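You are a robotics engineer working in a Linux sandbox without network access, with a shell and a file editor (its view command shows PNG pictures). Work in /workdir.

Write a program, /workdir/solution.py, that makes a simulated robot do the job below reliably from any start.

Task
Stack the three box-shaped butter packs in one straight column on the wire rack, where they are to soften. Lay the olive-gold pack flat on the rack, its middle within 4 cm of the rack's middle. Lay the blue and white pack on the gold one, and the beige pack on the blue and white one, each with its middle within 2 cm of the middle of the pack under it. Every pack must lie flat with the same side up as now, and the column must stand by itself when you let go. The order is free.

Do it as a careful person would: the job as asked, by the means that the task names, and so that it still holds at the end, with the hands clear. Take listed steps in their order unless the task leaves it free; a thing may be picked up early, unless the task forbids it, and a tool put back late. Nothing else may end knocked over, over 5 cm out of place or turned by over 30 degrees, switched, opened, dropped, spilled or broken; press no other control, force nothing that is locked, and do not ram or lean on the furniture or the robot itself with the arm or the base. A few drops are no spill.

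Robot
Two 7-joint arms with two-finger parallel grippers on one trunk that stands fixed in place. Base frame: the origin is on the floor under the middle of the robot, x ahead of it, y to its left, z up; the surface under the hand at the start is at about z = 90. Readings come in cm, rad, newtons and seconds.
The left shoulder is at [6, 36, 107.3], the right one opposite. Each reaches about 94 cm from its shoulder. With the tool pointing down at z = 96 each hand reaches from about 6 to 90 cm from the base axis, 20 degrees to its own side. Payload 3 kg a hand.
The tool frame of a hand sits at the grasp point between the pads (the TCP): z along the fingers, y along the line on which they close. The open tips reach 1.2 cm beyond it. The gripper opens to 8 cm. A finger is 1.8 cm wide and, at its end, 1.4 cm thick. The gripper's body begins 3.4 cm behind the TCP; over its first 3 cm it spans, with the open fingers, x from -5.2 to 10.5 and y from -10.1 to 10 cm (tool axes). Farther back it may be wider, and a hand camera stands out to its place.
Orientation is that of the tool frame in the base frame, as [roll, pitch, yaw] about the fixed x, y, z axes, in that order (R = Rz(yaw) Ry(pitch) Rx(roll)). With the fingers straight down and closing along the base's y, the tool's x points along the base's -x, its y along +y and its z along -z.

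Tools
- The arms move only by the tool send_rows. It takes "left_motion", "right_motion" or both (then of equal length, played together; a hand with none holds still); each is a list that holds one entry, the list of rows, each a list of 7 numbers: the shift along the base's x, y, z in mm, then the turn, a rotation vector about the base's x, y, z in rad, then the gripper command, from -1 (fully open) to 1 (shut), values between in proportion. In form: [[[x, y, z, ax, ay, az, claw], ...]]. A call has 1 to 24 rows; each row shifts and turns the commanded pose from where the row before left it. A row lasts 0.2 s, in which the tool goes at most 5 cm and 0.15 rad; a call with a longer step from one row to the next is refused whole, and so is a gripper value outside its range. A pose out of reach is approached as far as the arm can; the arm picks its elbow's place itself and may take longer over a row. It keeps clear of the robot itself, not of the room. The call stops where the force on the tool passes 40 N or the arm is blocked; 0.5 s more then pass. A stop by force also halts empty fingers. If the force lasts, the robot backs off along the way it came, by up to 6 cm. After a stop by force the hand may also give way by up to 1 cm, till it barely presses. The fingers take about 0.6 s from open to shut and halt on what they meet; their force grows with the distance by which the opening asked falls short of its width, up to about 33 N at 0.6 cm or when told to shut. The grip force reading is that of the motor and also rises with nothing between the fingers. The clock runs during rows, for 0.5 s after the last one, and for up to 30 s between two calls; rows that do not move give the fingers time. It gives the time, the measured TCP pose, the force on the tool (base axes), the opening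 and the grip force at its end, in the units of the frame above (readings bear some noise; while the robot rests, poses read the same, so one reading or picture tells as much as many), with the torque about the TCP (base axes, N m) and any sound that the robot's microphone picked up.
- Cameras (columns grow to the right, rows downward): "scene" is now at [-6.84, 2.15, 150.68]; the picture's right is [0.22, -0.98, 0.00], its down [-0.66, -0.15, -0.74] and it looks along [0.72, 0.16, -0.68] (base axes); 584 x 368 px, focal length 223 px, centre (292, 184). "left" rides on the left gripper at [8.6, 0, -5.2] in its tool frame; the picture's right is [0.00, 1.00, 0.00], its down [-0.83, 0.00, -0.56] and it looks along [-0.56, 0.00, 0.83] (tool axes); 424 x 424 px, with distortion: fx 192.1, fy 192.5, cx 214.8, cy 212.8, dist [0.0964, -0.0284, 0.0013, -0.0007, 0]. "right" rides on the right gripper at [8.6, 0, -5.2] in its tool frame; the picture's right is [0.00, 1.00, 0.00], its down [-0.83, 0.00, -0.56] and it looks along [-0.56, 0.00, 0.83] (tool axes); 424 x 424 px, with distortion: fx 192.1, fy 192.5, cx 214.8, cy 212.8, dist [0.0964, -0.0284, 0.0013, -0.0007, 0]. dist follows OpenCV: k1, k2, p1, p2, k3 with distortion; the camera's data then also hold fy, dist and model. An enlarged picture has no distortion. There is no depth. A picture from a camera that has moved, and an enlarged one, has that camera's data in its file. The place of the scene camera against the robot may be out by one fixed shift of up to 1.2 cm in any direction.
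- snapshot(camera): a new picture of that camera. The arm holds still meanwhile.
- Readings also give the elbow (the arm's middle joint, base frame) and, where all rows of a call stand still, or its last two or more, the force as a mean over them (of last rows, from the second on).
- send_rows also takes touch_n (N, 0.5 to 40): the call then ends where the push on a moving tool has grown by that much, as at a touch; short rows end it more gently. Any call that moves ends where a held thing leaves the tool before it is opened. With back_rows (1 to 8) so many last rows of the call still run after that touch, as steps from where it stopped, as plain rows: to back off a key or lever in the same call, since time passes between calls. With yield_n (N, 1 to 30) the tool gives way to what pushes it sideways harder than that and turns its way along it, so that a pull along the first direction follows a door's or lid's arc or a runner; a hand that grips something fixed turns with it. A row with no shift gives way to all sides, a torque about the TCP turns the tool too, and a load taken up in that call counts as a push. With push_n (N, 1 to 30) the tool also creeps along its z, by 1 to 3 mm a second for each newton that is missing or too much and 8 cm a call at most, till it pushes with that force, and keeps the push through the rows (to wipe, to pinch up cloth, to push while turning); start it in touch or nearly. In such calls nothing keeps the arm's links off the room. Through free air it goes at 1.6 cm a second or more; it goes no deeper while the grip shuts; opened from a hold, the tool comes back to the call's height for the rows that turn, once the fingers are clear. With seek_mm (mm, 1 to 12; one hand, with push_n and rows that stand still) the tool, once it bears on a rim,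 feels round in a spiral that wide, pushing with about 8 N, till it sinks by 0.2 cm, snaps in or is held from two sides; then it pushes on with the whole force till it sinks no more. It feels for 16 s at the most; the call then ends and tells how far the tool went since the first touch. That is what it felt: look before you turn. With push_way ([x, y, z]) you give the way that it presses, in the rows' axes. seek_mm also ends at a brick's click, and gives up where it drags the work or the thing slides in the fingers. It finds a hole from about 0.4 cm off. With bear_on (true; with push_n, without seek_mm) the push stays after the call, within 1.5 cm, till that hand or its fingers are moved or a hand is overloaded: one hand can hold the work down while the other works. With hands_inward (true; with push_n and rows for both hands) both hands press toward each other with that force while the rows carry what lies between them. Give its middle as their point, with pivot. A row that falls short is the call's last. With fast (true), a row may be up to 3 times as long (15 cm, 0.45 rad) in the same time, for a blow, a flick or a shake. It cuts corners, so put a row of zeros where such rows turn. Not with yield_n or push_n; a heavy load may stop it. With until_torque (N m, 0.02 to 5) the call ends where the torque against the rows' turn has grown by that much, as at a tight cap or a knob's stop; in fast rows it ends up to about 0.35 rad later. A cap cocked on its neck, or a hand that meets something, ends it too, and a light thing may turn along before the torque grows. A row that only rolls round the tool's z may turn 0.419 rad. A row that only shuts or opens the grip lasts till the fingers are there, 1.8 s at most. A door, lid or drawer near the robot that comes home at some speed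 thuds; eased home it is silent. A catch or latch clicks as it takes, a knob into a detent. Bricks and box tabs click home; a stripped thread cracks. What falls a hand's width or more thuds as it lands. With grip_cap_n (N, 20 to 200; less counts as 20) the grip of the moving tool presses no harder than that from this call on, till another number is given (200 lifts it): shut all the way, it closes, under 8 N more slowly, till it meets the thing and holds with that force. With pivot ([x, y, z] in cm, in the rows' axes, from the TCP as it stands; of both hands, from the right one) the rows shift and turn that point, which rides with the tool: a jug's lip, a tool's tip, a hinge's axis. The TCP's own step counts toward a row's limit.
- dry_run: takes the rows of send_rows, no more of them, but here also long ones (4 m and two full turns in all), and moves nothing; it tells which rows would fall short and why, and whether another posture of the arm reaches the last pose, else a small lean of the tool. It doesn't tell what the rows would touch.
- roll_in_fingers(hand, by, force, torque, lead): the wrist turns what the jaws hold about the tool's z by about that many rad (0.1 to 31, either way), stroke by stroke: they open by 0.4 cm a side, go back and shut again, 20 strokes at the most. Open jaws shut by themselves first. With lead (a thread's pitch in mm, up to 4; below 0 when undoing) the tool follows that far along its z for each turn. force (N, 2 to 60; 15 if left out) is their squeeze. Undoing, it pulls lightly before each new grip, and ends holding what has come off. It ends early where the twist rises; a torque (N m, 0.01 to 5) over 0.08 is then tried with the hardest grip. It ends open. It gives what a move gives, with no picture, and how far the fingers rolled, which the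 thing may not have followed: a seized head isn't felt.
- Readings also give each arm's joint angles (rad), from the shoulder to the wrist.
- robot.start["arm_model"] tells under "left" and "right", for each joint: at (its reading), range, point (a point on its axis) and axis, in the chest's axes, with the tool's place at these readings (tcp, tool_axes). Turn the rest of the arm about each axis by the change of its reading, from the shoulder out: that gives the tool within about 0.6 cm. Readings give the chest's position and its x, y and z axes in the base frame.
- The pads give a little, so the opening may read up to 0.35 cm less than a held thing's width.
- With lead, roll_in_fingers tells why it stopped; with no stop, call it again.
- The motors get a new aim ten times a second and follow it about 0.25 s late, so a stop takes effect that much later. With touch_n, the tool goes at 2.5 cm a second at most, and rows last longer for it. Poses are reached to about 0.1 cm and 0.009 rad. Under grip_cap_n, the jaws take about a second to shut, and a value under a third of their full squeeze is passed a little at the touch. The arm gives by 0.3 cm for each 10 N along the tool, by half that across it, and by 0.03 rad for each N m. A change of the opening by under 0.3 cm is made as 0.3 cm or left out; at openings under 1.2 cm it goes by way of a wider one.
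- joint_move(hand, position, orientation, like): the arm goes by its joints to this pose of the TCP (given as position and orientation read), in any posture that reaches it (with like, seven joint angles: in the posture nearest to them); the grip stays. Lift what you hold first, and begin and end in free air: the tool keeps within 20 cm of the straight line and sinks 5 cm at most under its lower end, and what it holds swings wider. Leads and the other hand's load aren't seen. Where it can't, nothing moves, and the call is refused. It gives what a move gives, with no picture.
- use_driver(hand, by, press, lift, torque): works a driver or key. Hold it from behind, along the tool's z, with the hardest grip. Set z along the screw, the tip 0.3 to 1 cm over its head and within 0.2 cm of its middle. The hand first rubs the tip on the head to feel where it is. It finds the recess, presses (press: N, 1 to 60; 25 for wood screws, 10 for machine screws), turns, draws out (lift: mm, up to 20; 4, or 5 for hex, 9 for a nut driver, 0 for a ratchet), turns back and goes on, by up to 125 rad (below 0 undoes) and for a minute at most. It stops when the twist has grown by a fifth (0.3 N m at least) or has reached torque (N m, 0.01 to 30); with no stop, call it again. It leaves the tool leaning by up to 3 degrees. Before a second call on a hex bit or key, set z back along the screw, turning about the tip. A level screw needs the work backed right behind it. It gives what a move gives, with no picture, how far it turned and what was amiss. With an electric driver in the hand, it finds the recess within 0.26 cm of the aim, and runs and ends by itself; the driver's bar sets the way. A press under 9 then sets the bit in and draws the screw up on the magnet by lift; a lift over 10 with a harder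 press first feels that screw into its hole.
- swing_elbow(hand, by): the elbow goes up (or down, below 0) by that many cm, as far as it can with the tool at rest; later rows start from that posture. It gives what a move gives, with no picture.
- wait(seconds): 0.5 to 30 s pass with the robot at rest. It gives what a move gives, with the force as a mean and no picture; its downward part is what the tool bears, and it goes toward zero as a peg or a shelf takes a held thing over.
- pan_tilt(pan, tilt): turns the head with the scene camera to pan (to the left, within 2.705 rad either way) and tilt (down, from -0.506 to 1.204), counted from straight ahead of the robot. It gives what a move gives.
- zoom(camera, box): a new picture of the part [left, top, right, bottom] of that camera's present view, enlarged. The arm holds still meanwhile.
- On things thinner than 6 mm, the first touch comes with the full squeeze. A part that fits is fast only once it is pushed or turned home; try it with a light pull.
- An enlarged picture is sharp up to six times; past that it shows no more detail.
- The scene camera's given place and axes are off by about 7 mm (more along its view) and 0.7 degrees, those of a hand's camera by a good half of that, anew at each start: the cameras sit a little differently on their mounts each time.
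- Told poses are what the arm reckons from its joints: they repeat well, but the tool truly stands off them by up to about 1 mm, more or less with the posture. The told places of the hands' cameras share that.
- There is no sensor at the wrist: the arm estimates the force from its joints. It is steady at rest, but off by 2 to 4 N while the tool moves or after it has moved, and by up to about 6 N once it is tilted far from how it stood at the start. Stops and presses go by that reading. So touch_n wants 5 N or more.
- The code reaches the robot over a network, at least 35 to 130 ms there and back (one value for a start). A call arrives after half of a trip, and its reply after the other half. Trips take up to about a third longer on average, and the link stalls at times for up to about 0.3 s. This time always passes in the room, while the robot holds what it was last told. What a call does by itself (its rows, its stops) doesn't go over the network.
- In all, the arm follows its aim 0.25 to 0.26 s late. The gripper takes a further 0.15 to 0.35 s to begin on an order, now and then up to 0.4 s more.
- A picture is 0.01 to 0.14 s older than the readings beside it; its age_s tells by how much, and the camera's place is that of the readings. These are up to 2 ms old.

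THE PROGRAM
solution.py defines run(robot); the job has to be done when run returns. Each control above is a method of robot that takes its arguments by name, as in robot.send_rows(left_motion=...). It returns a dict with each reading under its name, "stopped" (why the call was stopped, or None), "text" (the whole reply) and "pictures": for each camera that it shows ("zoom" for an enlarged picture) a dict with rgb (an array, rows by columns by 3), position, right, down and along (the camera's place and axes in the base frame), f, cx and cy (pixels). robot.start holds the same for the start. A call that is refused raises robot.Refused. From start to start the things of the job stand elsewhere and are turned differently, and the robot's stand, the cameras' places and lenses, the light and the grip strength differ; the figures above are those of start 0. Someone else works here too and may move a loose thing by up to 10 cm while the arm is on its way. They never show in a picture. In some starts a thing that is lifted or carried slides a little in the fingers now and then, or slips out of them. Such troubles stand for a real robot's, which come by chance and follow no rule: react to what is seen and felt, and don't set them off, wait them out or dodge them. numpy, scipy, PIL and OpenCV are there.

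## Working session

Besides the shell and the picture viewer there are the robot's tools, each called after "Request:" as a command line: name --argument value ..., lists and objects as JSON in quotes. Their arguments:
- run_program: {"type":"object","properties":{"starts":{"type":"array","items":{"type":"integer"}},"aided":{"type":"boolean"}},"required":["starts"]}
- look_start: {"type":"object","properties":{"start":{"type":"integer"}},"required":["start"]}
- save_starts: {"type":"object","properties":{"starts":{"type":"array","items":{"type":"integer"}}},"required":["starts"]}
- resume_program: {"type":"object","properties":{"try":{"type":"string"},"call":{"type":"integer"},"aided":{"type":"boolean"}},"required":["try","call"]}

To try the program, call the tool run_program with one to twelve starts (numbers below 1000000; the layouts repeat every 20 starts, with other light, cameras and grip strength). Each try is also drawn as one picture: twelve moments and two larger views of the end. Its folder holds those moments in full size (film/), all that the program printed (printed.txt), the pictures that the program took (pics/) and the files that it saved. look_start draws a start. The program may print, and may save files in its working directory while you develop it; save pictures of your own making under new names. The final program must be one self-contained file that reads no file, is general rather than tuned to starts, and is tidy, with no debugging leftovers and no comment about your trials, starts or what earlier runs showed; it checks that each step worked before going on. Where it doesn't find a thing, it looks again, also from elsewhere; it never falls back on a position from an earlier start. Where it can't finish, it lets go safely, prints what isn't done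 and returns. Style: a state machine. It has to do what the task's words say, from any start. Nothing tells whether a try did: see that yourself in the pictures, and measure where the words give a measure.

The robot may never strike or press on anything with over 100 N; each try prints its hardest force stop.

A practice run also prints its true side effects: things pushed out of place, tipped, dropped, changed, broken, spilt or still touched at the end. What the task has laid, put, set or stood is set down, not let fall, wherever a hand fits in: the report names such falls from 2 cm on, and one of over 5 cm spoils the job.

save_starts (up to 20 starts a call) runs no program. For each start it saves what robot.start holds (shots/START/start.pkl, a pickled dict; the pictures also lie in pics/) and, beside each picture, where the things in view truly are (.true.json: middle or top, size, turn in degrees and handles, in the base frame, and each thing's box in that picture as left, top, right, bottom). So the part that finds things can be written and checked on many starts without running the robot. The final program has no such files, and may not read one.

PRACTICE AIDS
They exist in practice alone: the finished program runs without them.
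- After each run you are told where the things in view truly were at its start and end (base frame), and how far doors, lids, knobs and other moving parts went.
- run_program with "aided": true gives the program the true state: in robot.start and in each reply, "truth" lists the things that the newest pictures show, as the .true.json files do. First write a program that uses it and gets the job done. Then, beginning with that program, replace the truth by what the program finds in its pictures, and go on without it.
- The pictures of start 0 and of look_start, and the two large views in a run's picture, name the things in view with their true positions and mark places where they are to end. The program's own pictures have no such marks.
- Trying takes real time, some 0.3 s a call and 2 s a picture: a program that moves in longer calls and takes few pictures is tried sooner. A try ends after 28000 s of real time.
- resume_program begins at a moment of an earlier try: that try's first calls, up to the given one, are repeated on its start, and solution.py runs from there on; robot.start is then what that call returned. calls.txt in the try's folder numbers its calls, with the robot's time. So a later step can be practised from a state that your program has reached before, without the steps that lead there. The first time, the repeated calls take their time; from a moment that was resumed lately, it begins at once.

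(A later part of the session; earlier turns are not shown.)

Request:
run_program --starts '[5400,5401,5402,5403,5404,5405,5406,5407,5408,5409]'

```text
start 5400: the program ran to its end; ended at 169 s after 91 calls; force stops 0; side effects: none; picture: runs/028_start5400/film.png
truly, at the start (base frame, cm): butter pack middle [56.0, -10.0, 92.0], turned -90.0 degrees; cooling rack top [75.4, 14.4, 91.8], turned 7.0 degrees; butter pack middle [69.0, -10.0, 92.0], turned -90.0 degrees; butter pack middle [82.0, -10.0, 92.0], turned -90.0 degrees; clear cake box middle [60.2, 41.2, 91.8], turned -60.0 degrees; cooling rack middle [75.4, 14.4, 90.9], turned 7.0 degrees; cake box lid middle [74.1, 49.2, 94.3], turned to 162.0 degrees (shut 0.0, open 162.0); pumpkin cake middle [87.3, 45.3, 92.5]; paper square middle [88.3, 47.0, 90.1], its own corners [[83.4, 55.8, 90.0], [79.0, 43.9, 90.0], [93.7, 37.8, 90.0], [94.0, 51.7, 90.5]], 100% lying open
truly, at the end (base frame, cm): butter pack middle [74.8, 13.9, 93.8], turned -90.0 degrees; cooling rack top [75.4, 14.4, 91.8], turned 7.0 degrees; butter pack middle [75.0, 14.0, 97.8], turned -89.0 degrees; butter pack middle [75.0, 14.1, 101.8], turned -89.0 degrees; clear cake box middle [60.2, 41.2, 91.8], turned -60.0 degrees; cake box lid middle [74.1, 49.2, 94.3], turned to 162.0 degrees (shut 0.0, open 162.0); cooling rack middle [75.4, 14.4, 90.9], turned 7.0 degrees
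truly, parts that move: cake box lid turns from 0 (shut) to 162 (open) degrees: 162 at the start, 162 to 162 on the way, 162 at the end
carry: stopped in row 7 (left hand): the held thing left the tool; the commanded pose is now the measured one
The gold pack is set down at x = 74.8, y = 14.0.
The blue pack is set down at x = 74.9, y = 14.2.
carry: stopped in row 5 (right hand): the held thing left the tool; the commanded pose is now the measured one
The beige pack is set down at x = 67.0, y = -10.0.
The beige pack is set down at x = 75.2, y = 14.3.
The column stands on the rack.

start 5401: the program ran to its end; ended at 124 s after 65 calls; force stops 0; side effects: none; picture: runs/028_start5401/film.png
truly, at the start (base frame, cm): butter pack middle [51.0, -10.0, 92.0], turned -90.0 degrees; cooling rack top [60.2, 13.3, 91.8], turned 3.0 degrees; butter pack middle [64.0, -10.0, 92.0], turned -90.0 degrees; butter pack middle [77.0, -10.0, 92.0], turned -90.0 degrees; cooling rack middle [60.2, 13.3, 90.9], turned 3.0 degrees; clear cake box middle [55.2, 41.2, 91.8], turned -60.0 degrees; cake box lid middle [69.1, 49.2, 94.3], turned to 162.0 degrees (shut 0.0, open 162.0); pumpkin cake middle [82.3, 45.3, 92.5]; paper square middle [83.3, 47.0, 90.1], its own corners [[78.4, 55.8, 90.0], [74.0, 43.9, 90.0], [88.7, 37.8, 90.0], [89.0, 51.7, 90.5]], 100% lying open
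truly, at the end (base frame, cm): butter pack middle [59.8, 13.3, 93.8], turned -90.0 degrees; cooling rack top [60.2, 13.3, 91.8], turned 3.0 degrees; butter pack middle [59.8, 13.3, 97.8], turned -89.0 degrees; butter pack middle [59.8, 13.2, 101.8], turned -89.0 degrees; clear cake box middle [55.2, 41.2, 91.8], turned -60.0 degrees; cake box lid middle [69.1, 49.2, 94.3], turned to 162.0 degrees (shut 0.0, open 162.0); cooling rack middle [60.2, 13.3, 90.9], turned 3.0 degrees; pumpkin cake middle [82.3, 45.3, 92.5]; paper square middle [83.3, 47.0, 90.1], its own corners [[78.4, 55.8, 90.0], [74.0, 43.9, 90.0], [88.7, 37.8, 90.0], [89.0, 51.7, 90.5]], 100% lying open
truly, parts that move: cake box lid turns from 0 (shut) to 162 (open) degrees: 162 at the start, 162 to 162 on the way, 162 at the end
grasp: the fingers met something on their way round the gold pack
Sliding the gold pack to where it can be gripped.
The gold pack is set down at x = 59.8, y = 13.4.
The blue pack is set down at x = 59.8, y = 13.5.
The beige pack is set down at x = 59.8, y = 13.3.
The column stands on the rack.

start 5402: the program ran to its end; ended at 116 s after 60 calls; force stops 0; side effects: none; picture: runs/028_start5402/film.png
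truly, at the start (base frame, cm): butter pack middle [51.0, -5.0, 92.0], turned -90.0 degrees; cooling rack top [71.1, 18.9, 91.8], turned -177.0 degrees; butter pack middle [64.0, -5.0, 92.0], turned -90.0 degrees; butter pack middle [77.0, -5.0, 92.0], turned -90.0 degrees; cooling rack middle [71.1, 18.9, 90.9], turned -177.0 degrees; clear cake box middle [55.2, 46.2, 91.8], turned -60.0 degrees; cake box lid middle [69.1, 54.2, 94.3], turned to 162.0 degrees (shut 0.0, open 162.0)
truly, at the end (base frame, cm): butter pack middle [70.4, 18.3, 93.8], turned -91.0 degrees; cooling rack top [71.1, 18.9, 91.8], turned -177.0 degrees; butter pack middle [70.3, 18.4, 97.8], turned -92.0 degrees; butter pack middle [70.4, 18.6, 101.8], turned -91.0 degrees; clear cake box middle [55.2, 46.2, 91.8], turned -60.0 degrees; cake box lid middle [69.1, 54.2, 94.3], turned to 162.0 degrees (shut 0.0, open 162.0); cooling rack middle [71.1, 18.9, 90.9], turned -177.0 degrees; pumpkin cake middle [82.3, 50.3, 92.5]
truly, parts that move: cake box lid turns from 0 (shut) to 162 (open) degrees: 162 at the start, 162 to 162 on the way, 162 at the end
The gold pack is set down at x = 70.4, y = 18.3.
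The blue pack is set down at x = 70.3, y = 18.4.
carry: stopped in row 7 (left hand): the held thing left the tool; the commanded pose is now the measured one
The beige pack is set down at x = 70.4, y = 18.5.
The column stands on the rack.

start 5403: the program ran to its end; ended at 102 s after 57 calls; force stops 0; side effects: none; picture: runs/028_start5403/film.png
truly, at the start (base frame, cm): butter pack middle [46.0, -10.0, 92.0], turned -90.0 degrees; cooling rack top [63.6, 11.0, 91.8], turned 5.0 degrees; butter pack middle [59.0, -10.0, 92.0], turned -90.0 degrees; butter pack middle [72.0, -10.0, 92.0], turned -90.0 degrees; cooling rack middle [63.6, 11.0, 90.9], turned 5.0 degrees; clear cake box middle [50.2, 41.2, 91.8], turned -60.0 degrees; pumpkin cake middle [77.3, 45.3, 92.5]; cake box lid middle [64.0, 49.2, 94.3], turned to 162.0 degrees (shut 0.0, open 162.0); paper square middle [78.2, 47.1, 90.1], its own corners [[73.4, 55.8, 90.0], [69.0, 43.9, 90.0], [83.7, 37.8, 90.0], [84.0, 51.8, 90.5]], 100% lying open; crumpled rag middle [98.4, 1.2, 91.6], its own corners [[102.7, 10.3, 90.1], [95.1, 1.5, 90.1], [92.6, -7.6, 90.1], [108.0, -1.8, 90.2]], 38% lying open
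truly, at the end (base frame, cm): butter pack middle [62.3, 11.2, 93.8], turned -90.0 degrees; cooling rack top [63.6, 11.0, 91.8], turned 5.0 degrees; butter pack middle [62.4, 11.2, 97.8], turned -89.0 degrees; butter pack middle [62.5, 11.0, 101.8], turned -89.0 degrees; clear cake box middle [50.2, 41.2, 91.8], turned -60.0 degrees; cake box lid middle [64.0, 49.2, 94.3], turned to 162.0 degrees (shut 0.0, open 162.0); pumpkin cake middle [77.3, 45.3, 92.5]; cooling rack middle [63.6, 11.0, 90.9], turned 5.0 degrees; paper square middle [78.2, 47.1, 90.1], its own corners [[73.4, 55.8, 90.0], [69.0, 43.9, 90.0], [83.7, 37.8, 90.0], [84.0, 51.8, 90.5]], 100% lying open
truly, parts that move: cake box lid turns from 0 (shut) to 162 (open) degrees: 162 at the start, 162 to 162 on the way, 162 at the end
The gold pack is set down at x = 62.3, y = 11.3.
The blue pack is set down at x = 62.4, y = 11.1.
The beige pack is set down at x = 62.5, y = 11.0.
The column stands on the rack.

start 5404: the program ran to its end; ended at 97 s after 51 calls; force stops 0; side effects: none; picture: runs/028_start5404/film.png
truly, at the start (base frame, cm): butter pack middle [51.0, -10.0, 92.0], turned -90.0 degrees; cooling rack top [74.4, 15.5, 91.8], turned -175.0 degrees; butter pack middle [64.0, -10.0, 92.0], turned -90.0 degrees; butter pack middle [77.0, -10.0, 92.0], turned -90.0 degrees; cooling rack middle [74.4, 15.5, 90.9], turned -175.0 degrees; clear cake box middle [55.2, 41.2, 91.8], turned -60.0 degrees; cake box lid middle [69.1, 49.2, 94.3], turned to 162.0 degrees (shut 0.0, open 162.0); pumpkin cake middle [82.3, 45.3, 92.5]; paper square middle [83.3, 47.0, 90.1], its own corners [[78.4, 55.8, 90.0], [74.0, 43.9, 90.0], [88.7, 37.8, 90.0], [89.0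, 51.7, 90.5]], 100% lying open
truly, at the end (base frame, cm): butter pack middle [73.7, 15.6, 93.8], turned -110.0 degrees; butter pack middle [73.7, 15.8, 97.8], turned -111.0 degrees; butter pack middle [73.5, 15.5, 101.8], turned -110.0 degrees; clear cake box middle [55.2, 41.2, 91.8], turned -60.0 degrees; cake box lid middle [69.1, 49.2, 94.3], turned to 162.0 degrees (shut 0.0, open 162.0); cooling rack middle [74.4, 15.5, 90.9], turned -175.0 degrees; pumpkin cake middle [82.3, 45.3, 92.5]; paper square middle [83.3, 47.0, 90.1], its own corners [[78.4, 55.8, 90.0], [74.0, 43.9, 90.0], [88.7, 37.8, 90.0], [89.0, 51.7, 90.5]], 100% lying open
truly, parts that move: cake box lid turns from 0 (shut) to 162 (open) degrees: 162 at the start, 162 to 162 on the way, 162 at the end
The gold pack is set down at x = 73.5, y = 15.1.
The blue pack is set down at x = 73.5, y = 15.3.
The beige pack is set down at x = 73.4, y = 15.4.
The column stands on the rack.

start 5405: the program ran to its end; ended at 95 s after 52 calls; force stops 0; side effects: none; picture: runs/028_start5405/film.png
truly, at the start (base frame, cm): butter pack middle [51.0, -10.0, 92.0], turned -90.0 degrees; cooling rack top [69.7, 13.8, 91.8], turned 173.0 degrees; butter pack middle [64.0, -10.0, 92.0], turned -90.0 degrees; butter pack middle [77.0, -10.0, 92.0], turned -90.0 degrees; cooling rack middle [69.7, 13.8, 90.9], turned 173.0 degrees; clear cake box middle [55.2, 41.2, 91.8], turned -60.0 degrees; cake box lid middle [69.1, 49.2, 94.3], turned to 162.0 degrees (shut 0.0, open 162.0)
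truly, at the end (base frame, cm): butter pack middle [69.1, 13.5, 93.8], turned -91.0 degrees; cooling rack top [69.7, 13.8, 91.8], turned 173.0 degrees; butter pack middle [69.1, 13.7, 97.8], turned -91.0 degrees; butter pack middle [69.1, 13.5, 101.8], turned -92.0 degrees; clear cake box middle [55.2, 41.2, 91.8], turned -60.0 degrees; cake box lid middle [69.1, 49.2, 94.3], turned to 162.0 degrees (shut 0.0, open 162.0); cooling rack middle [69.7, 13.8, 90.9], turned 173.0 degrees; pumpkin cake middle [82.3, 45.3, 92.5]; paper square middle [83.3, 47.0, 90.1], its own corners [[78.4, 55.8, 90.0], [74.0, 43.9, 90.0], [88.7, 37.8, 90.0], [89.0, 51.7, 90.5]], 100% lying open
truly, parts that move: cake box lid turns from 0 (shut) to 162 (open) degrees: 162 at the start, 162 to 162 on the way, 162 at the end
The gold pack is set down at x = 69.1, y = 13.8.
The blue pack is set down at x = 69.1, y = 14.0.
The beige pack is set down at x = 69.1, y = 13.2.
The column stands on the rack.

start 5406: the program ran to its end; ended at 140 s after 70 calls; force stops 0; side effects: none; picture: runs/028_start5406/film.png
truly, at the start (base frame, cm): butter pack middle [51.0, -5.0, 92.0], turned -90.0 degrees; cooling rack top [66.0, 16.8, 91.8], turned 3.0 degrees; butter pack middle [64.0, -5.0, 92.0], turned -90.0 degrees; butter pack middle [77.0, -5.0, 92.0], turned -90.0 degrees; cooling rack middle [66.0, 16.8, 90.9], turned 3.0 degrees; clear cake box middle [55.2, 46.2, 91.8], turned -60.0 degrees; cake box lid middle [69.0, 54.2, 94.3], turned to 162.0 degrees (shut 0.0, open 162.0); pumpkin cake middle [82.3, 50.3, 92.5]
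truly, at the end (base frame, cm): butter pack middle [65.3, 16.8, 93.8], turned -110.0 degrees; butter pack middle [65.5, 16.7, 97.8], turned -111.0 degrees; butter pack middle [65.5, 16.5, 101.8], turned -111.0 degrees; clear cake box middle [55.2, 46.2, 91.8], turned -60.0 degrees; cake box lid middle [69.0, 54.2, 94.3], turned to 162.0 degrees (shut 0.0, open 162.0); cooling rack middle [66.0, 16.8, 90.9], turned 3.0 degrees; pumpkin cake middle [82.3, 50.3, 92.5]
truly, parts that move: cake box lid turns from 0 (shut) to 162 (open) degrees: 162 at the start, 162 to 162 on the way, 162 at the end
The gold pack is set down at x = 65.3, y = 16.6.
carry: stopped in row 6 (left hand): the held thing left the tool; the commanded pose is now the measured one
The blue pack is set down at x = 65.5, y = 16.8.
carry: stopped in row 5 (right hand): the held thing left the tool; the commanded pose is now the measured one
The beige pack is set down at x = 65.4, y = 16.2.
The column stands on the rack.

start 5407: the program ran to its end; ended at 95 s after 52 calls; force stops 0; side effects: none; picture: runs/028_start5407/film.png
truly, at the start (base frame, cm): butter pack middle [56.0, -5.0, 92.0], turned -90.0 degrees; cooling rack top [69.6, 15.6, 91.8], turned 176.0 degrees; butter pack middle [69.0, -5.0, 92.0], turned -90.0 degrees; butter pack middle [82.0, -5.0, 92.0], turned -90.0 degrees; clear cake box middle [60.2, 46.2, 91.8], turned -60.0 degrees; cooling rack middle [69.6, 15.6, 90.9], turned 176.0 degrees; cake box lid middle [74.0, 54.2, 94.3], turned to 162.0 degrees (shut 0.0, open 162.0); pumpkin cake middle [87.3, 50.3, 92.5]; paper square middle [88.2, 52.1, 90.1], its own corners [[83.4, 60.8, 90.0], [79.0, 48.9, 90.0], [93.7, 42.8, 90.0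], [94.0, 56.8, 90.5]], 100% lying open
truly, at the end (base frame, cm): butter pack middle [69.6, 15.8, 93.8], turned -90.0 degrees; cooling rack top [69.6, 15.6, 91.8], turned 176.0 degrees; butter pack middle [69.6, 15.9, 97.8], turned -90.0 degrees; butter pack middle [69.5, 15.8, 101.8], turned -88.0 degrees; clear cake box middle [60.2, 46.2, 91.8], turned -60.0 degrees; cake box lid middle [74.0, 54.2, 94.3], turned to 162.0 degrees (shut 0.0, open 162.0); cooling rack middle [69.6, 15.6, 90.9], turned 176.0 degrees
truly, parts that move: cake box lid turns from 0 (shut) to 162 (open) degrees: 162 at the start, 162 to 162 on the way, 162 at the end
The gold pack is set down at x = 69.6, y = 15.6.
The blue pack is set down at x = 69.6, y = 15.8.
The beige pack is set down at x = 69.4, y = 16.5.
The column stands on the rack.

start 5408: the program ran to its end; ended at 163 s after 82 calls; force stops 0; side effects: none; picture: runs/028_start5408/film.png
truly, at the start (base frame, cm): butter pack middle [46.0, -5.0, 92.0], turned -90.0 degrees; cooling rack top [58.9, 17.9, 91.8], turned 4.0 degrees; butter pack middle [59.0, -5.0, 92.0], turned -90.0 degrees; butter pack middle [72.0, -5.0, 92.0], turned -90.0 degrees; cooling rack middle [58.9, 17.9, 90.9], turned 4.0 degrees; clear cake box middle [50.2, 46.2, 91.8], turned -60.0 degrees; cake box lid middle [64.1, 54.2, 94.3], turned to 162.0 degrees (shut 0.0, open 162.0)
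truly, at the end (base frame, cm): butter pack middle [58.5, 18.0, 93.8], turned -89.0 degrees; cooling rack top [58.9, 17.9, 91.8], turned 4.0 degrees; butter pack middle [58.4, 18.1, 97.8], turned -89.0 degrees; butter pack middle [58.4, 17.9, 101.8], turned -86.0 degrees; clear cake box middle [50.2, 46.2, 91.8], turned -60.0 degrees; cake box lid middle [64.1, 54.2, 94.3], turned to 162.0 degrees (shut 0.0, open 162.0); cooling rack middle [58.9, 17.9, 90.9], turned 4.0 degrees; pumpkin cake middle [77.3, 50.3, 92.5]; paper square middle [78.3, 52.0, 90.1], its own corners [[73.4, 60.8, 90.0], [69.0, 48.9, 90.0], [83.7, 42.8, 90.0], [84.0, 56.7, 90.5]], 100% lying open
truly, parts that move: cake box lid turns from 0 (shut) to 162 (open) degrees: 162 at the start, 162 to 162 on the way, 162 at the end
The gold pack is set down at x = 58.5, y = 17.7.
carry: stopped in row 4 (left hand): the held thing left the tool; the commanded pose is now the measured one
carry: stopped in row 8 (left hand): the held thing left the tool; the commanded pose is now the measured one
carry: stopped in row 5 (left hand): the held thing left the tool; the commanded pose is now the measured one
The blue pack is set down at x = 58.4, y = 17.7.
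The beige pack is set down at x = 58.3, y = 18.3.
The column stands on the rack.

start 5409: the program ran to its end; ended at 97 s after 48 calls; force stops 0; side effects: none; picture: runs/028_start5409/film.png
truly, at the start (base frame, cm): butter pack middle [51.0, -10.0, 92.0], turned -90.0 degrees; cooling rack top [63.0, 15.6, 91.8], turned -5.0 degrees; butter pack middle [64.0, -10.0, 92.0], turned -90.0 degrees; butter pack middle [77.0, -10.0, 92.0], turned -90.0 degrees; cooling rack middle [63.0, 15.6, 90.9], turned -5.0 degrees; clear cake box middle [55.2, 41.2, 91.8], turned -60.0 degrees; cake box lid middle [69.1, 49.2, 94.3], turned to 162.0 degrees (shut 0.0, open 162.0)
truly, at the end (base frame, cm): butter pack middle [62.3, 15.6, 93.8], turned -90.0 degrees; cooling rack top [63.0, 15.6, 91.8], turned -5.0 degrees; butter pack middle [62.3, 15.7, 97.8], turned -89.0 degrees; butter pack middle [62.2, 15.6, 101.8], turned -88.0 degrees; clear cake box middle [55.2, 41.2, 91.8], turned -60.0 degrees; cake box lid middle [69.1, 49.2, 94.3], turned to 162.0 degrees (shut 0.0, open 162.0); cooling rack middle [63.0, 15.6, 90.9], turned -5.0 degrees; pumpkin cake middle [82.3, 45.3, 92.5]; paper square middle [83.3, 47.0, 90.1], its own corners [[78.4, 55.8, 90.0], [74.0, 43.9, 90.0], [88.7, 37.8, 90.0], [89.0, 51.7, 90.5]], 100% lying open
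truly, parts that move: cake box lid turns from 0 (shut) to 162 (open) degrees: 162 at the start, 162 to 162 on the way, 162 at the end
The gold pack is set down at x = 62.3, y = 15.0.
The blue pack is set down at x = 62.3, y = 15.2.
The beige pack is set down at x = 62.2, y = 15.0.
The column stands on the rack.
```

```bash
cd /workdir && md5sum solution.py && wc -l solution.py && ls runs | tail -12 && cat runs/028_start5401/printed.txt
```

```text
48a739709041655a17f1a889fe4f6f30  solution.py
1334 solution.py
027_start111
027_start114
028_start5400
028_start5401
028_start5402
028_start5403
028_start5404
028_start5405
028_start5406
028_start5407
028_start5408
028_start5409
grasp: the fingers met something on their way round the gold pack
Sliding the gold pack to where it can be gripped.
The gold pack is set down at x = 59.8, y = 13.4.
The blue pack is set down at x = 59.8, y = 13.5.
The beige pack is set down at x = 59.8, y = 13.3.
The column stands on the rack.
```

View /workdir/runs/028_start5401/film.png

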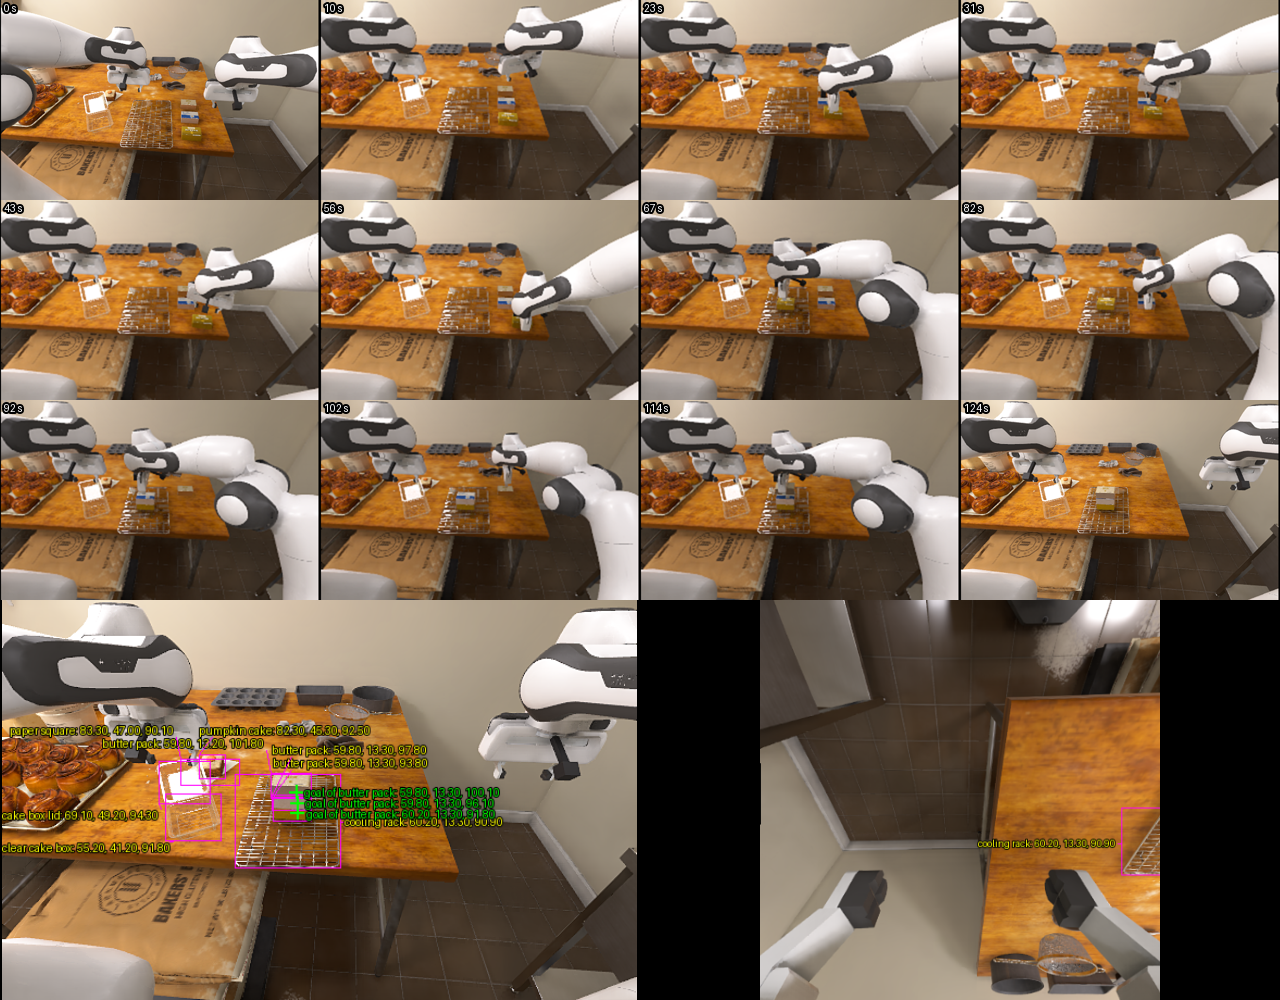

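Request:
run_program --starts '[5410,5411,5412,5413,5414,5415,5416,5417,5418,5419]'

```text
start 5410: the program ran to its end; ended at 99 s after 54 calls; force stops 0; side effects: none; picture: runs/029_start5410/film.png
truly, at the start (base frame, cm): butter pack middle [51.0, -10.0, 92.0], turned -90.0 degrees; cooling rack top [67.5, 13.6, 91.8], turned 169.0 degrees; butter pack middle [64.0, -10.0, 92.0], turned -90.0 degrees; butter pack middle [77.0, -10.0, 92.0], turned -90.0 degrees; cooling rack middle [67.5, 13.6, 90.9], turned 169.0 degrees; clear cake box middle [55.2, 41.2, 91.8], turned -60.0 degrees; cake box lid middle [69.1, 49.2, 94.3], turned to 162.0 degrees (shut 0.0, open 162.0); pumpkin cake middle [82.3, 45.3, 92.5]
truly, at the end (base frame, cm): butter pack middle [67.5, 14.3, 93.8], turned -110.0 degrees; cooling rack top [67.5, 13.6, 91.8], turned 169.0 degrees; butter pack middle [67.5, 14.3, 97.8], turned -110.0 degrees; butter pack middle [67.4, 14.2, 101.8], turned -109.0 degrees; clear cake box middle [55.2, 41.2, 91.8], turned -60.0 degrees; cake box lid middle [69.1, 49.2, 94.3], turned to 162.0 degrees (shut 0.0, open 162.0); cooling rack middle [67.5, 13.6, 90.9], turned 169.0 degrees; pumpkin cake middle [82.3, 45.3, 92.5]; paper square middle [83.3, 47.0, 90.1], its own corners [[78.4, 55.8, 90.0], [74.0, 43.9, 90.0], [88.7, 37.8, 90.0], [89.0, 51.7, 90.5]], 100% lying open
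truly, parts that move: cake box lid turns from 0 (shut) to 162 (open) degrees: 162 at the start, 162 to 162 on the way, 162 at the end
The gold pack is set down at x = 67.3, y = 13.7.
The blue pack is set down at x = 67.4, y = 13.9.
The beige pack is set down at x = 67.6, y = 14.8.
The column stands on the rack.

start 5411: the program ran to its end; ended at 95 s after 54 calls; force stops 0; side effects: none; picture: runs/029_start5411/film.png
truly, at the start (base frame, cm): butter pack middle [51.0, -5.0, 92.0], turned -90.0 degrees; cooling rack top [62.6, 17.9, 91.8], turned 5.0 degrees; butter pack middle [64.0, -5.0, 92.0], turned -90.0 degrees; butter pack middle [77.0, -5.0, 92.0], turned -90.0 degrees; cooling rack middle [62.6, 17.9, 90.9], turned 5.0 degrees; clear cake box middle [55.2, 46.2, 91.8], turned -60.0 degrees; cake box lid middle [69.0, 54.2, 94.3], turned to 162.0 degrees (shut 0.0, open 162.0)
truly, at the end (base frame, cm): butter pack middle [61.9, 17.6, 93.8], turned -90.0 degrees; cooling rack top [62.6, 17.9, 91.8], turned 5.0 degrees; butter pack middle [62.0, 17.7, 97.8], turned -89.0 degrees; butter pack middle [61.7, 17.5, 101.8], turned -85.0 degrees; clear cake box middle [55.2, 46.2, 91.8], turned -60.0 degrees; cooling rack middle [62.6, 17.9, 90.9], turned 5.0 degrees; cake box lid middle [69.0, 54.2, 94.3], turned to 162.0 degrees (shut 0.0, open 162.0); pumpkin cake middle [82.3, 50.3, 92.5]
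truly, parts that move: cake box lid turns from 0 (shut) to 162 (open) degrees: 162 at the start, 162 to 162 on the way, 162 at the end
The gold pack is set down at x = 62.0, y = 17.4.
The blue pack is set down at x = 62.0, y = 17.5.
The beige pack is set down at x = 61.7, y = 17.5.
The column stands on the rack.

start 5412: the program ran to its end; ended at 138 s after 74 calls; force stops 0; side effects: none; picture: runs/029_start5412/film.png
truly, at the start (base frame, cm): butter pack middle [51.0, -10.0, 92.0], turned -90.0 degrees; cooling rack top [70.9, 15.5, 91.8], turned -7.0 degrees; butter pack middle [64.0, -10.0, 92.0], turned -90.0 degrees; butter pack middle [77.0, -10.0, 92.0], turned -90.0 degrees; cooling rack middle [70.9, 15.5, 90.9], turned -7.0 degrees; clear cake box middle [55.2, 41.2, 91.8], turned -60.0 degrees; cake box lid middle [69.1, 49.2, 94.3], turned to 162.0 degrees (shut 0.0, open 162.0); pumpkin cake middle [82.3, 45.3, 92.5]; paper square middle [83.3, 47.0, 90.1], its own corners [[78.4, 55.8, 90.0], [74.0, 43.9, 90.0], [88.7, 37.8, 90.0], [89.0, 51.7, 90.5]], 100% lying open
truly, at the end (base frame, cm): butter pack middle [69.9, 14.6, 93.8], turned -101.0 degrees; cooling rack top [70.9, 15.5, 91.8], turned -7.0 degrees; butter pack middle [69.8, 14.6, 97.8], turned -101.0 degrees; butter pack middle [69.8, 14.5, 101.8], turned -100.0 degrees; clear cake box middle [55.2, 41.2, 91.8], turned -60.0 degrees; cake box lid middle [69.1, 49.2, 94.3], turned to 162.0 degrees (shut 0.0, open 162.0); cooling rack middle [70.9, 15.5, 90.9], turned -7.0 degrees; pumpkin cake middle [82.3, 45.3, 92.5]; paper square middle [83.3, 47.0, 90.1], its own corners [[78.4, 55.8, 90.0], [74.0, 43.9, 90.0], [88.7, 37.8, 90.0], [89.0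, 51.7, 90.5]], 100% lying open
truly, parts that move: cake box lid turns from 0 (shut) to 162 (open) degrees: 162 at the start, 162 to 162 on the way, 162 at the end
carry: stopped in row 7 (left hand): the held thing left the tool; the commanded pose is now the measured one
The gold pack is set down at x = 69.9, y = 14.9.
The blue pack is set down at x = 69.9, y = 14.9.
approach: the beige pack is no longer there
The beige pack is set down at x = 69.8, y = 13.9.
The column stands on the rack.

start 5413: the program ran to its end; ended at 110 s after 60 calls; force stops 0; side effects: none; picture: runs/029_start5413/film.png
truly, at the start (base frame, cm): butter pack middle [51.0, -15.0, 92.0], turned -90.0 degrees; cooling rack top [62.6, 8.0, 91.8], turned 2.0 degrees; butter pack middle [64.0, -15.0, 92.0], turned -90.0 degrees; butter pack middle [77.0, -15.0, 92.0], turned -90.0 degrees; cooling rack middle [62.6, 8.0, 90.9], turned 2.0 degrees; clear cake box middle [55.2, 36.2, 91.8], turned -60.0 degrees; cake box lid middle [69.0, 44.2, 94.3], turned to 162.0 degrees (shut 0.0, open 162.0)
truly, at the end (base frame, cm): butter pack middle [62.0, 7.3, 93.8], turned -90.0 degrees; cooling rack top [62.6, 8.0, 91.8], turned 2.0 degrees; butter pack middle [62.1, 7.2, 97.8], turned -90.0 degrees; butter pack middle [62.1, 7.2, 101.8], turned -91.0 degrees; clear cake box middle [55.2, 36.2, 91.8], turned -60.0 degrees; cake box lid middle [69.0, 44.2, 94.3], turned to 162.0 degrees (shut 0.0, open 162.0); cooling rack middle [62.6, 8.0, 90.9], turned 2.0 degrees; pumpkin cake middle [82.3, 40.3, 92.5]; paper square middle [83.2, 42.1, 90.1], its own corners [[78.4, 50.8, 90.0], [74.0, 38.9, 90.0], [88.7, 32.8, 90.0], [89.0, 46.8, 90.5]], 100%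 lying open
truly, parts that move: cake box lid turns from 0 (shut) to 162 (open) degrees: 162 at the start, 162 to 162 on the way, 162 at the end
carry: stopped in row 6 (right hand): the held thing left the tool; the commanded pose is now the measured one
The gold pack is set down at x = 62.0, y = 7.4.
The blue pack is set down at x = 62.1, y = 7.3.
The beige pack is set down at x = 62.1, y = 7.2.
The column stands on the rack.

start 5414: the program ran to its end; ended at 94 s after 50 calls; force stops 0; side effects: none; picture: runs/029_start5414/film.png
truly, at the start (base frame, cm): butter pack middle [51.0, -5.0, 92.0], turned -90.0 degrees; cooling rack top [63.0, 17.6, 91.8], turned 6.0 degrees; butter pack middle [64.0, -5.0, 92.0], turned -90.0 degrees; butter pack middle [77.0, -5.0, 92.0], turned -90.0 degrees; cooling rack middle [63.0, 17.6, 90.9], turned 6.0 degrees; clear cake box middle [55.2, 46.2, 91.8], turned -60.0 degrees; cake box lid middle [69.1, 54.2, 94.3], turned to 162.0 degrees (shut 0.0, open 162.0); pumpkin cake middle [82.3, 50.3, 92.5]
truly, at the end (base frame, cm): butter pack middle [62.3, 17.0, 93.8], turned -90.0 degrees; cooling rack top [63.0, 17.6, 91.8], turned 6.0 degrees; butter pack middle [62.4, 17.1, 97.8], turned -91.0 degrees; butter pack middle [62.3, 17.0, 101.8], turned -89.0 degrees; clear cake box middle [55.2, 46.2, 91.8], turned -60.0 degrees; cooling rack middle [63.0, 17.6, 90.9], turned 6.0 degrees; cake box lid middle [69.1, 54.2, 94.3], turned to 162.0 degrees (shut 0.0, open 162.0); pumpkin cake middle [82.3, 50.3, 92.5]
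truly, parts that move: cake box lid turns from 0 (shut) to 162 (open) degrees: 162 at the start, 162 to 162 on the way, 162 at the end
The gold pack is set down at x = 62.3, y = 17.4.
The blue pack is set down at x = 62.4, y = 17.6.
The beige pack is set down at x = 62.3, y = 17.1.
The column stands on the rack.

start 5415: the program ran to its end; ended at 91 s after 48 calls; force stops 0; side effects: none; picture: runs/029_start5415/film.png
truly, at the start (base frame, cm): butter pack middle [51.0, -10.0, 92.0], turned -90.0 degrees; cooling rack top [71.4, 11.1, 91.8], turned 2.0 degrees; butter pack middle [64.0, -10.0, 92.0], turned -90.0 degrees; butter pack middle [77.0, -10.0, 92.0], turned -90.0 degrees; cooling rack middle [71.4, 11.1, 90.9], turned 2.0 degrees; clear cake box middle [55.2, 41.2, 91.8], turned -60.0 degrees
truly, at the end (base frame, cm): butter pack middle [71.2, 11.7, 93.8], turned -92.0 degrees; cooling rack top [71.4, 11.1, 91.8], turned 2.0 degrees; butter pack middle [71.3, 11.7, 97.8], turned -92.0 degrees; butter pack middle [71.3, 11.5, 101.8], turned -90.0 degrees; clear cake box middle [55.2, 41.2, 91.8], turned -60.0 degrees; cake box lid middle [69.0, 49.2, 94.3], turned to 162.0 degrees (shut 0.0, open 162.0); pumpkin cake middle [82.3, 45.3, 92.5]; cooling rack middle [71.4, 11.1, 90.9], turned 2.0 degrees; paper square middle [83.2, 47.1, 90.1], its own corners [[78.4, 55.8, 90.0], [74.0, 43.9, 90.0], [88.7, 37.8, 90.0], [89.0, 51.8, 90.5]], 100% lying open
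truly, parts that move: cake box lid turns from 0 (shut) to 162 (open) degrees: 162 at the start, 162 to 162 on the way, 162 at the end
The gold pack is set down at x = 71.2, y = 11.2.
The blue pack is set down at x = 71.3, y = 11.4.
The beige pack is set down at x = 71.2, y = 11.4.
The column stands on the rack.

start 5416: the program ran to its end; ended at 116 s after 60 calls; force stops 0; side effects: none; picture: runs/029_start5416/film.png
truly, at the start (base frame, cm): butter pack middle [56.0, -10.0, 92.0], turned -90.0 degrees; cooling rack top [73.6, 12.7, 91.8], turned -176.0 degrees; butter pack middle [69.0, -10.0, 92.0], turned -90.0 degrees; butter pack middle [82.0, -10.0, 92.0], turned -90.0 degrees; cooling rack middle [73.6, 12.7, 90.9], turned -176.0 degrees; clear cake box middle [60.2, 41.2, 91.8], turned -60.0 degrees; cake box lid middle [74.0, 49.2, 94.3], turned to 162.0 degrees (shut 0.0, open 162.0)
truly, at the end (base frame, cm): butter pack middle [73.3, 12.9, 93.8], turned -110.0 degrees; cooling rack top [73.6, 12.7, 91.8], turned -176.0 degrees; butter pack middle [73.5, 12.9, 97.8], turned -110.0 degrees; butter pack middle [73.3, 12.9, 101.8], turned -108.0 degrees; clear cake box middle [60.2, 41.2, 91.8], turned -60.0 degrees; cake box lid middle [74.0, 49.2, 94.3], turned to 162.0 degrees (shut 0.0, open 162.0); cooling rack middle [73.6, 12.7, 90.9], turned -176.0 degrees
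truly, parts that move: cake box lid turns from 0 (shut) to 162 (open) degrees: 162 at the start, 162 to 162 on the way, 162 at the end
carry: stopped in row 5 (left hand): the held thing left the tool; the commanded pose is now the measured one
The gold pack is set down at x = 73.3, y = 12.8.
The blue pack is set down at x = 73.4, y = 12.8.
The beige pack is set down at x = 73.4, y = 13.2.
The column stands on the rack.

start 5417: the program ran to its end; ended at 99 s after 50 calls; force stops 0; side effects: none; picture: runs/029_start5417/film.png
truly, at the start (base frame, cm): butter pack middle [56.0, -10.0, 92.0], turned -90.0 degrees; cooling rack top [74.0, 13.5, 91.8], turned 7.0 degrees; butter pack middle [69.0, -10.0, 92.0], turned -90.0 degrees; butter pack middle [82.0, -10.0, 92.0], turned -90.0 degrees; clear cake box middle [60.2, 41.2, 91.8], turned -60.0 degrees; cooling rack middle [74.0, 13.5, 90.9], turned 7.0 degrees; cake box lid middle [74.0, 49.2, 94.3], turned to 162.0 degrees (shut 0.0, open 162.0); pumpkin cake middle [87.3, 45.3, 92.5]
truly, at the end (base frame, cm): butter pack middle [73.5, 13.1, 93.8], turned -110.0 degrees; cooling rack top [74.0, 13.5, 91.8], turned 7.0 degrees; butter pack middle [73.6, 13.2, 97.8], turned -111.0 degrees; butter pack middle [73.3, 13.1, 101.8], turned -110.0 degrees; clear cake box middle [60.2, 41.2, 91.8], turned -60.0 degrees; cake box lid middle [74.0, 49.2, 94.3], turned to 162.0 degrees (shut 0.0, open 162.0); cooling rack middle [74.0, 13.5, 90.9], turned 7.0 degrees
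truly, parts that move: cake box lid turns from 0 (shut) to 162 (open) degrees: 162 at the start, 162 to 162 on the way, 162 at the end
The gold pack is set down at x = 73.5, y = 12.8.
The blue pack is set down at x = 73.5, y = 12.9.
The beige pack is set down at x = 73.4, y = 13.5.
The column stands on the rack.

start 5418: the program ran to its end; ended at 195 s after 94 calls; force stops 0; side effects: none; picture: runs/029_start5418/film.png
truly, at the start (base frame, cm): butter pack middle [56.0, -5.0, 92.0], turned -90.0 degrees; cooling rack top [62.2, 21.5, 91.8], turned 178.0 degrees; butter pack middle [69.0, -5.0, 92.0], turned -90.0 degrees; butter pack middle [82.0, -5.0, 92.0], turned -90.0 degrees; cooling rack middle [62.2, 21.5, 90.9], turned 178.0 degrees; clear cake box middle [60.2, 46.2, 91.8], turned -60.0 degrees; cake box lid middle [74.1, 54.2, 94.3], turned to 162.0 degrees (shut 0.0, open 162.0)
truly, at the end (base frame, cm): butter pack middle [61.3, 22.3, 93.8], turned -91.0 degrees; butter pack middle [61.1, 22.5, 97.8], turned -91.0 degrees; butter pack middle [61.2, 22.6, 101.8], turned -90.0 degrees; clear cake box middle [60.2, 46.2, 91.8], turned -60.0 degrees; cooling rack middle [62.2, 21.5, 90.9], turned 178.0 degrees; cake box lid middle [74.1, 54.2, 94.3], turned to 162.0 degrees (shut 0.0, open 162.0)
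truly, parts that move: cake box lid turns from 0 (shut) to 162 (open) degrees: 162 at the start, 162 to 162 on the way, 162 at the end
The gold pack is set down at x = 61.3, y = 21.5.
carry: stopped in row 9 (left hand): the held thing left the tool; the commanded pose is now the measured one
grasp: the fingers met something on their way round the blue pack
The blue pack is set down at x = 61.1, y = 21.8.
carry: stopped in row 11 (right hand): the held thing left the tool; the commanded pose is now the measured one
carry: stopped in row 10 (left hand): the held thing left the tool; the commanded pose is now the measured one
The beige pack is set down at x = 61.2, y = 21.7.
The column stands on the rack.

start 5419: the program ran to its end; ended at 174 s after 91 calls; force stops 0; side effects: none; picture: runs/029_start5419/film.png
truly, at the start (base frame, cm): butter pack middle [51.0, -10.0, 92.0], turned -90.0 degrees; cooling rack top [66.4, 14.7, 91.8], turned 0.0 degrees; butter pack middle [64.0, -10.0, 92.0], turned -90.0 degrees; butter pack middle [77.0, -10.0, 92.0], turned -90.0 degrees; cooling rack middle [66.4, 14.7, 90.9], turned 0.0 degrees; clear cake box middle [55.2, 41.2, 91.8], turned -60.0 degrees; cake box lid middle [69.0, 49.2, 94.3], turned to 162.0 degrees (shut 0.0, open 162.0); pumpkin cake middle [82.3, 45.3, 92.5]; paper square middle [83.2, 47.1, 90.1], its own corners [[78.4, 55.8, 90.0], [74.0, 43.9, 90.0], [88.7, 37.8, 90.0], [89.0, 51.8, 90.5]], 100% lying open
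truly, at the end (base frame, cm): butter pack middle [65.8, 14.1, 93.8], turned -90.0 degrees; cooling rack top [66.4, 14.7, 91.8], turned 0.0 degrees; butter pack middle [65.7, 14.0, 97.8], turned -89.0 degrees; butter pack middle [65.8, 13.9, 101.8], turned -89.0 degrees; clear cake box middle [55.2, 41.2, 91.8], turned -60.0 degrees; cake box lid middle [69.0, 49.2, 94.3], turned to 162.0 degrees (shut 0.0, open 162.0); cooling rack middle [66.4, 14.7, 90.9], turned 0.0 degrees; pumpkin cake middle [82.3, 45.3, 92.5]; paper square middle [83.2, 47.1, 90.1], its own corners [[78.4, 55.8, 90.0], [74.0, 43.9, 90.0], [88.7, 37.8, 90.0], [89.0, 51.8, 90.5]], 100% lying open
truly, parts that move: cake box lid turns from 0 (shut) to 162 (open) degrees: 162 at the start, 162 to 162 on the way, 162 at the end
carry: stopped in row 6 (left hand): the held thing left the tool; the commanded pose is now the measured one
carry: stopped in row 6 (left hand): the held thing left the tool; the commanded pose is now the measured one
The gold pack is set down at x = 65.8, y = 13.7.
carry: stopped in row 9 (left hand): the held thing left the tool; the commanded pose is now the measured one
The blue pack is set down at x = 65.8, y = 13.7.
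The beige pack is set down at x = 65.8, y = 13.6.
The column stands on the rack.
```

```bash
cd /workdir && ls runs/028_start5401 runs/028_start5401/pics | head -80; head -c 5000 runs/028_start5401/calls.txt
```

```text
runs/028_start5401:
calls.txt
film
film.png
pics
printed.txt
solution.py

runs/028_start5401/pics:
000_left.json
000_left.png
000_right.json
000_right.png
000_scene.json
000_scene.png
002_scene.json
002_scene.png
005_zoom.json
005_zoom.png
008_right.json
008_right.png
010_zoom.json
010_zoom.png
013_right.json
013_right.png
019_zoom.json
019_zoom.png
022_right.json
022_right.png
032_zoom.json
032_zoom.png
035_right.json
035_right.png
037_right.json
037_right.png
041_right.json
041_right.png
049_zoom.json
049_zoom.png
052_right.json
052_right.png
054_right.json
054_right.png
058_right.json
058_right.png
066_zoom.json
066_zoom.png
069_right.json
069_right.png
071_right.json
071_right.png
075_right.json
075_right.png
083_zoom.json
083_zoom.png
1 1.1 s pan_tilt
2 1.2 s snapshot
3 3.2 s send_rows
4 5.0 s send_rows
5 5.1 s zoom
6 10.2 s send_rows
7 10.3 s snapshot
8 13.4 s send_rows
9 13.5 s zoom
10 17.9 s send_rows
11 18.0 s snapshot
12 21.2 s send_rows
13 21.9 s send_rows
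14 23.1 s send_rows
15 26.9 s send_rows
16 27.0 s zoom
17 31.2 s send_rows
18 31.3 s snapshot
19 33.5 s send_rows
20 34.9 s send_rows
21 37.3 s send_rows
22 40.7 s send_rows
23 41.9 s send_rows
24 43.2 s send_rows
25 45.7 s send_rows
26 45.8 s zoom
27 50.1 s send_rows
28 50.1 s snapshot
29 54.0 s send_rows
30 54.0 s snapshot
31 56.0 s send_rows
32 60.8 s send_rows
33 60.9 s snapshot
34 61.9 s send_rows
35 64.9 s send_rows
36 66.1 s send_rows
37 67.3 s send_rows
38 71.5 s send_rows
39 71.5 s zoom
40 76.0 s send_rows
41 76.1 s snapshot
42 79.9 s send_rows
43 80.0 s snapshot
44 82.0 s send_rows
45 86.0 s send_rows
46 86.1 s snapshot
47 87.2 s send_rows
48 90.0 s send_rows
49 91.2 s send_rows
50 92.4 s send_rows
51 96.6 s send_rows
52 96.7 s zoom
53 101.7 s send_rows
54 101.8 s snapshot
55 105.6 s send_rows
56 105.7 s snapshot
57 107.7 s send_rows
58 112.5 s send_rows
59 112.5 s snapshot
60 113.7 s send_rows
61 116.7 s send_rows
62 117.9 s send_rows
63 119.1 s send_rows
64 123.5 s send_rows
65 123.6 s zoom
```

```bash
cd /workdir && grep -c "left the tool" runs/028_start54*/printed.txt runs/029_start54*/printed.txt; grep -H "fingers met" runs/028_start54*/printed.txt runs/029_start54*/printed.txt; ls runs/029_start5418/film runs/029_start5418/pics | grep -v json | tr '\n' ' '
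python3 - <<'E'
from PIL import Image, ImageDraw
import glob
# last zoom picture of each of the twenty tries
ds=sorted(glob.glob('runs/028_start54*'))+sorted(glob.glob('runs/029_start54*'))
W,H=380,300
sheet=Image.new('RGB',(W*5,H*4))
for i,d in enumerate(ds):
    p=sorted(glob.glob(d+'/pics/*_zoom.png'))[-1]
    im=Image.open(p).convert('RGB'); im.thumbnail((W,H))
    ImageDraw.Draw(im).text((4,4),d[-4:],fill=(255,255,0))
    sheet.paste(im,((i%5)*W,(i//5)*H))
sheet.save('dev/final_ends.png')
ps=['runs/028_start5401/pics/%s.png'%n for n in ('010_zoom','013_right','019_zoom','022_right')]
s=Image.new('RGB',(1700,430))
x=0
for p in ps:
    im=Image.open(p).convert('RGB'); im.thumbnail((424,424)); s.paste(im,(x,0)); x+=425
s.save('dev/touch5401.png')
E
```

```text
runs/028_start5400/printed.txt:2
runs/028_start5401/printed.txt:0
runs/028_start5402/printed.txt:1
runs/028_start5403/printed.txt:0
runs/028_start5404/printed.txt:0
runs/028_start5405/printed.txt:0
runs/028_start5406/printed.txt:2
runs/028_start5407/printed.txt:0
runs/028_start5408/printed.txt:3
runs/028_start5409/printed.txt:0
runs/029_start5410/printed.txt:0
runs/029_start5411/printed.txt:0
runs/029_start5412/printed.txt:1
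runs/029_start5413/printed.txt:1
runs/029_start5414/printed.txt:0
runs/029_start5415/printed.txt:0
runs/029_start5416/printed.txt:1
runs/029_start5417/printed.txt:0
runs/029_start5418/printed.txt:3
runs/029_start5419/printed.txt:3
runs/028_start5401/printed.txt:grasp: the fingers met something on their way round the gold pack
runs/029_start5418/printed.txt:grasp: the fingers met something on their way round the blue pack
runs/029_start5418/film: 00_0s.png 01_11s.png 02_33s.png 03_44s.png 04_55s.png 05_78s.png 06_93s.png 07_117s.png 08_133s.png 09_150s.png 10_178s.png 11_195s.png  runs/029_start5418/pics: 000_left.png 000_right.png 000_scene.png 002_scene.png 005_zoom.png 008_right.png 010_zoom.png 013_left.png 015_left.png 018_left.png 022_left.png 030_zoom.png 033_left.png 035_left.png 043_zoom.png 046_left.png 048_left.png 055_zoom.png 057_left.png 060_left.png 064_left.png 071_zoom.png 074_right.png 076_right.png 084_zoom.png 087_left.png 089_left.png 091_left.png 099_zoom.png 102_left.png 104_left.png 106_left.png 110_left.png 118_zoom.png 
```

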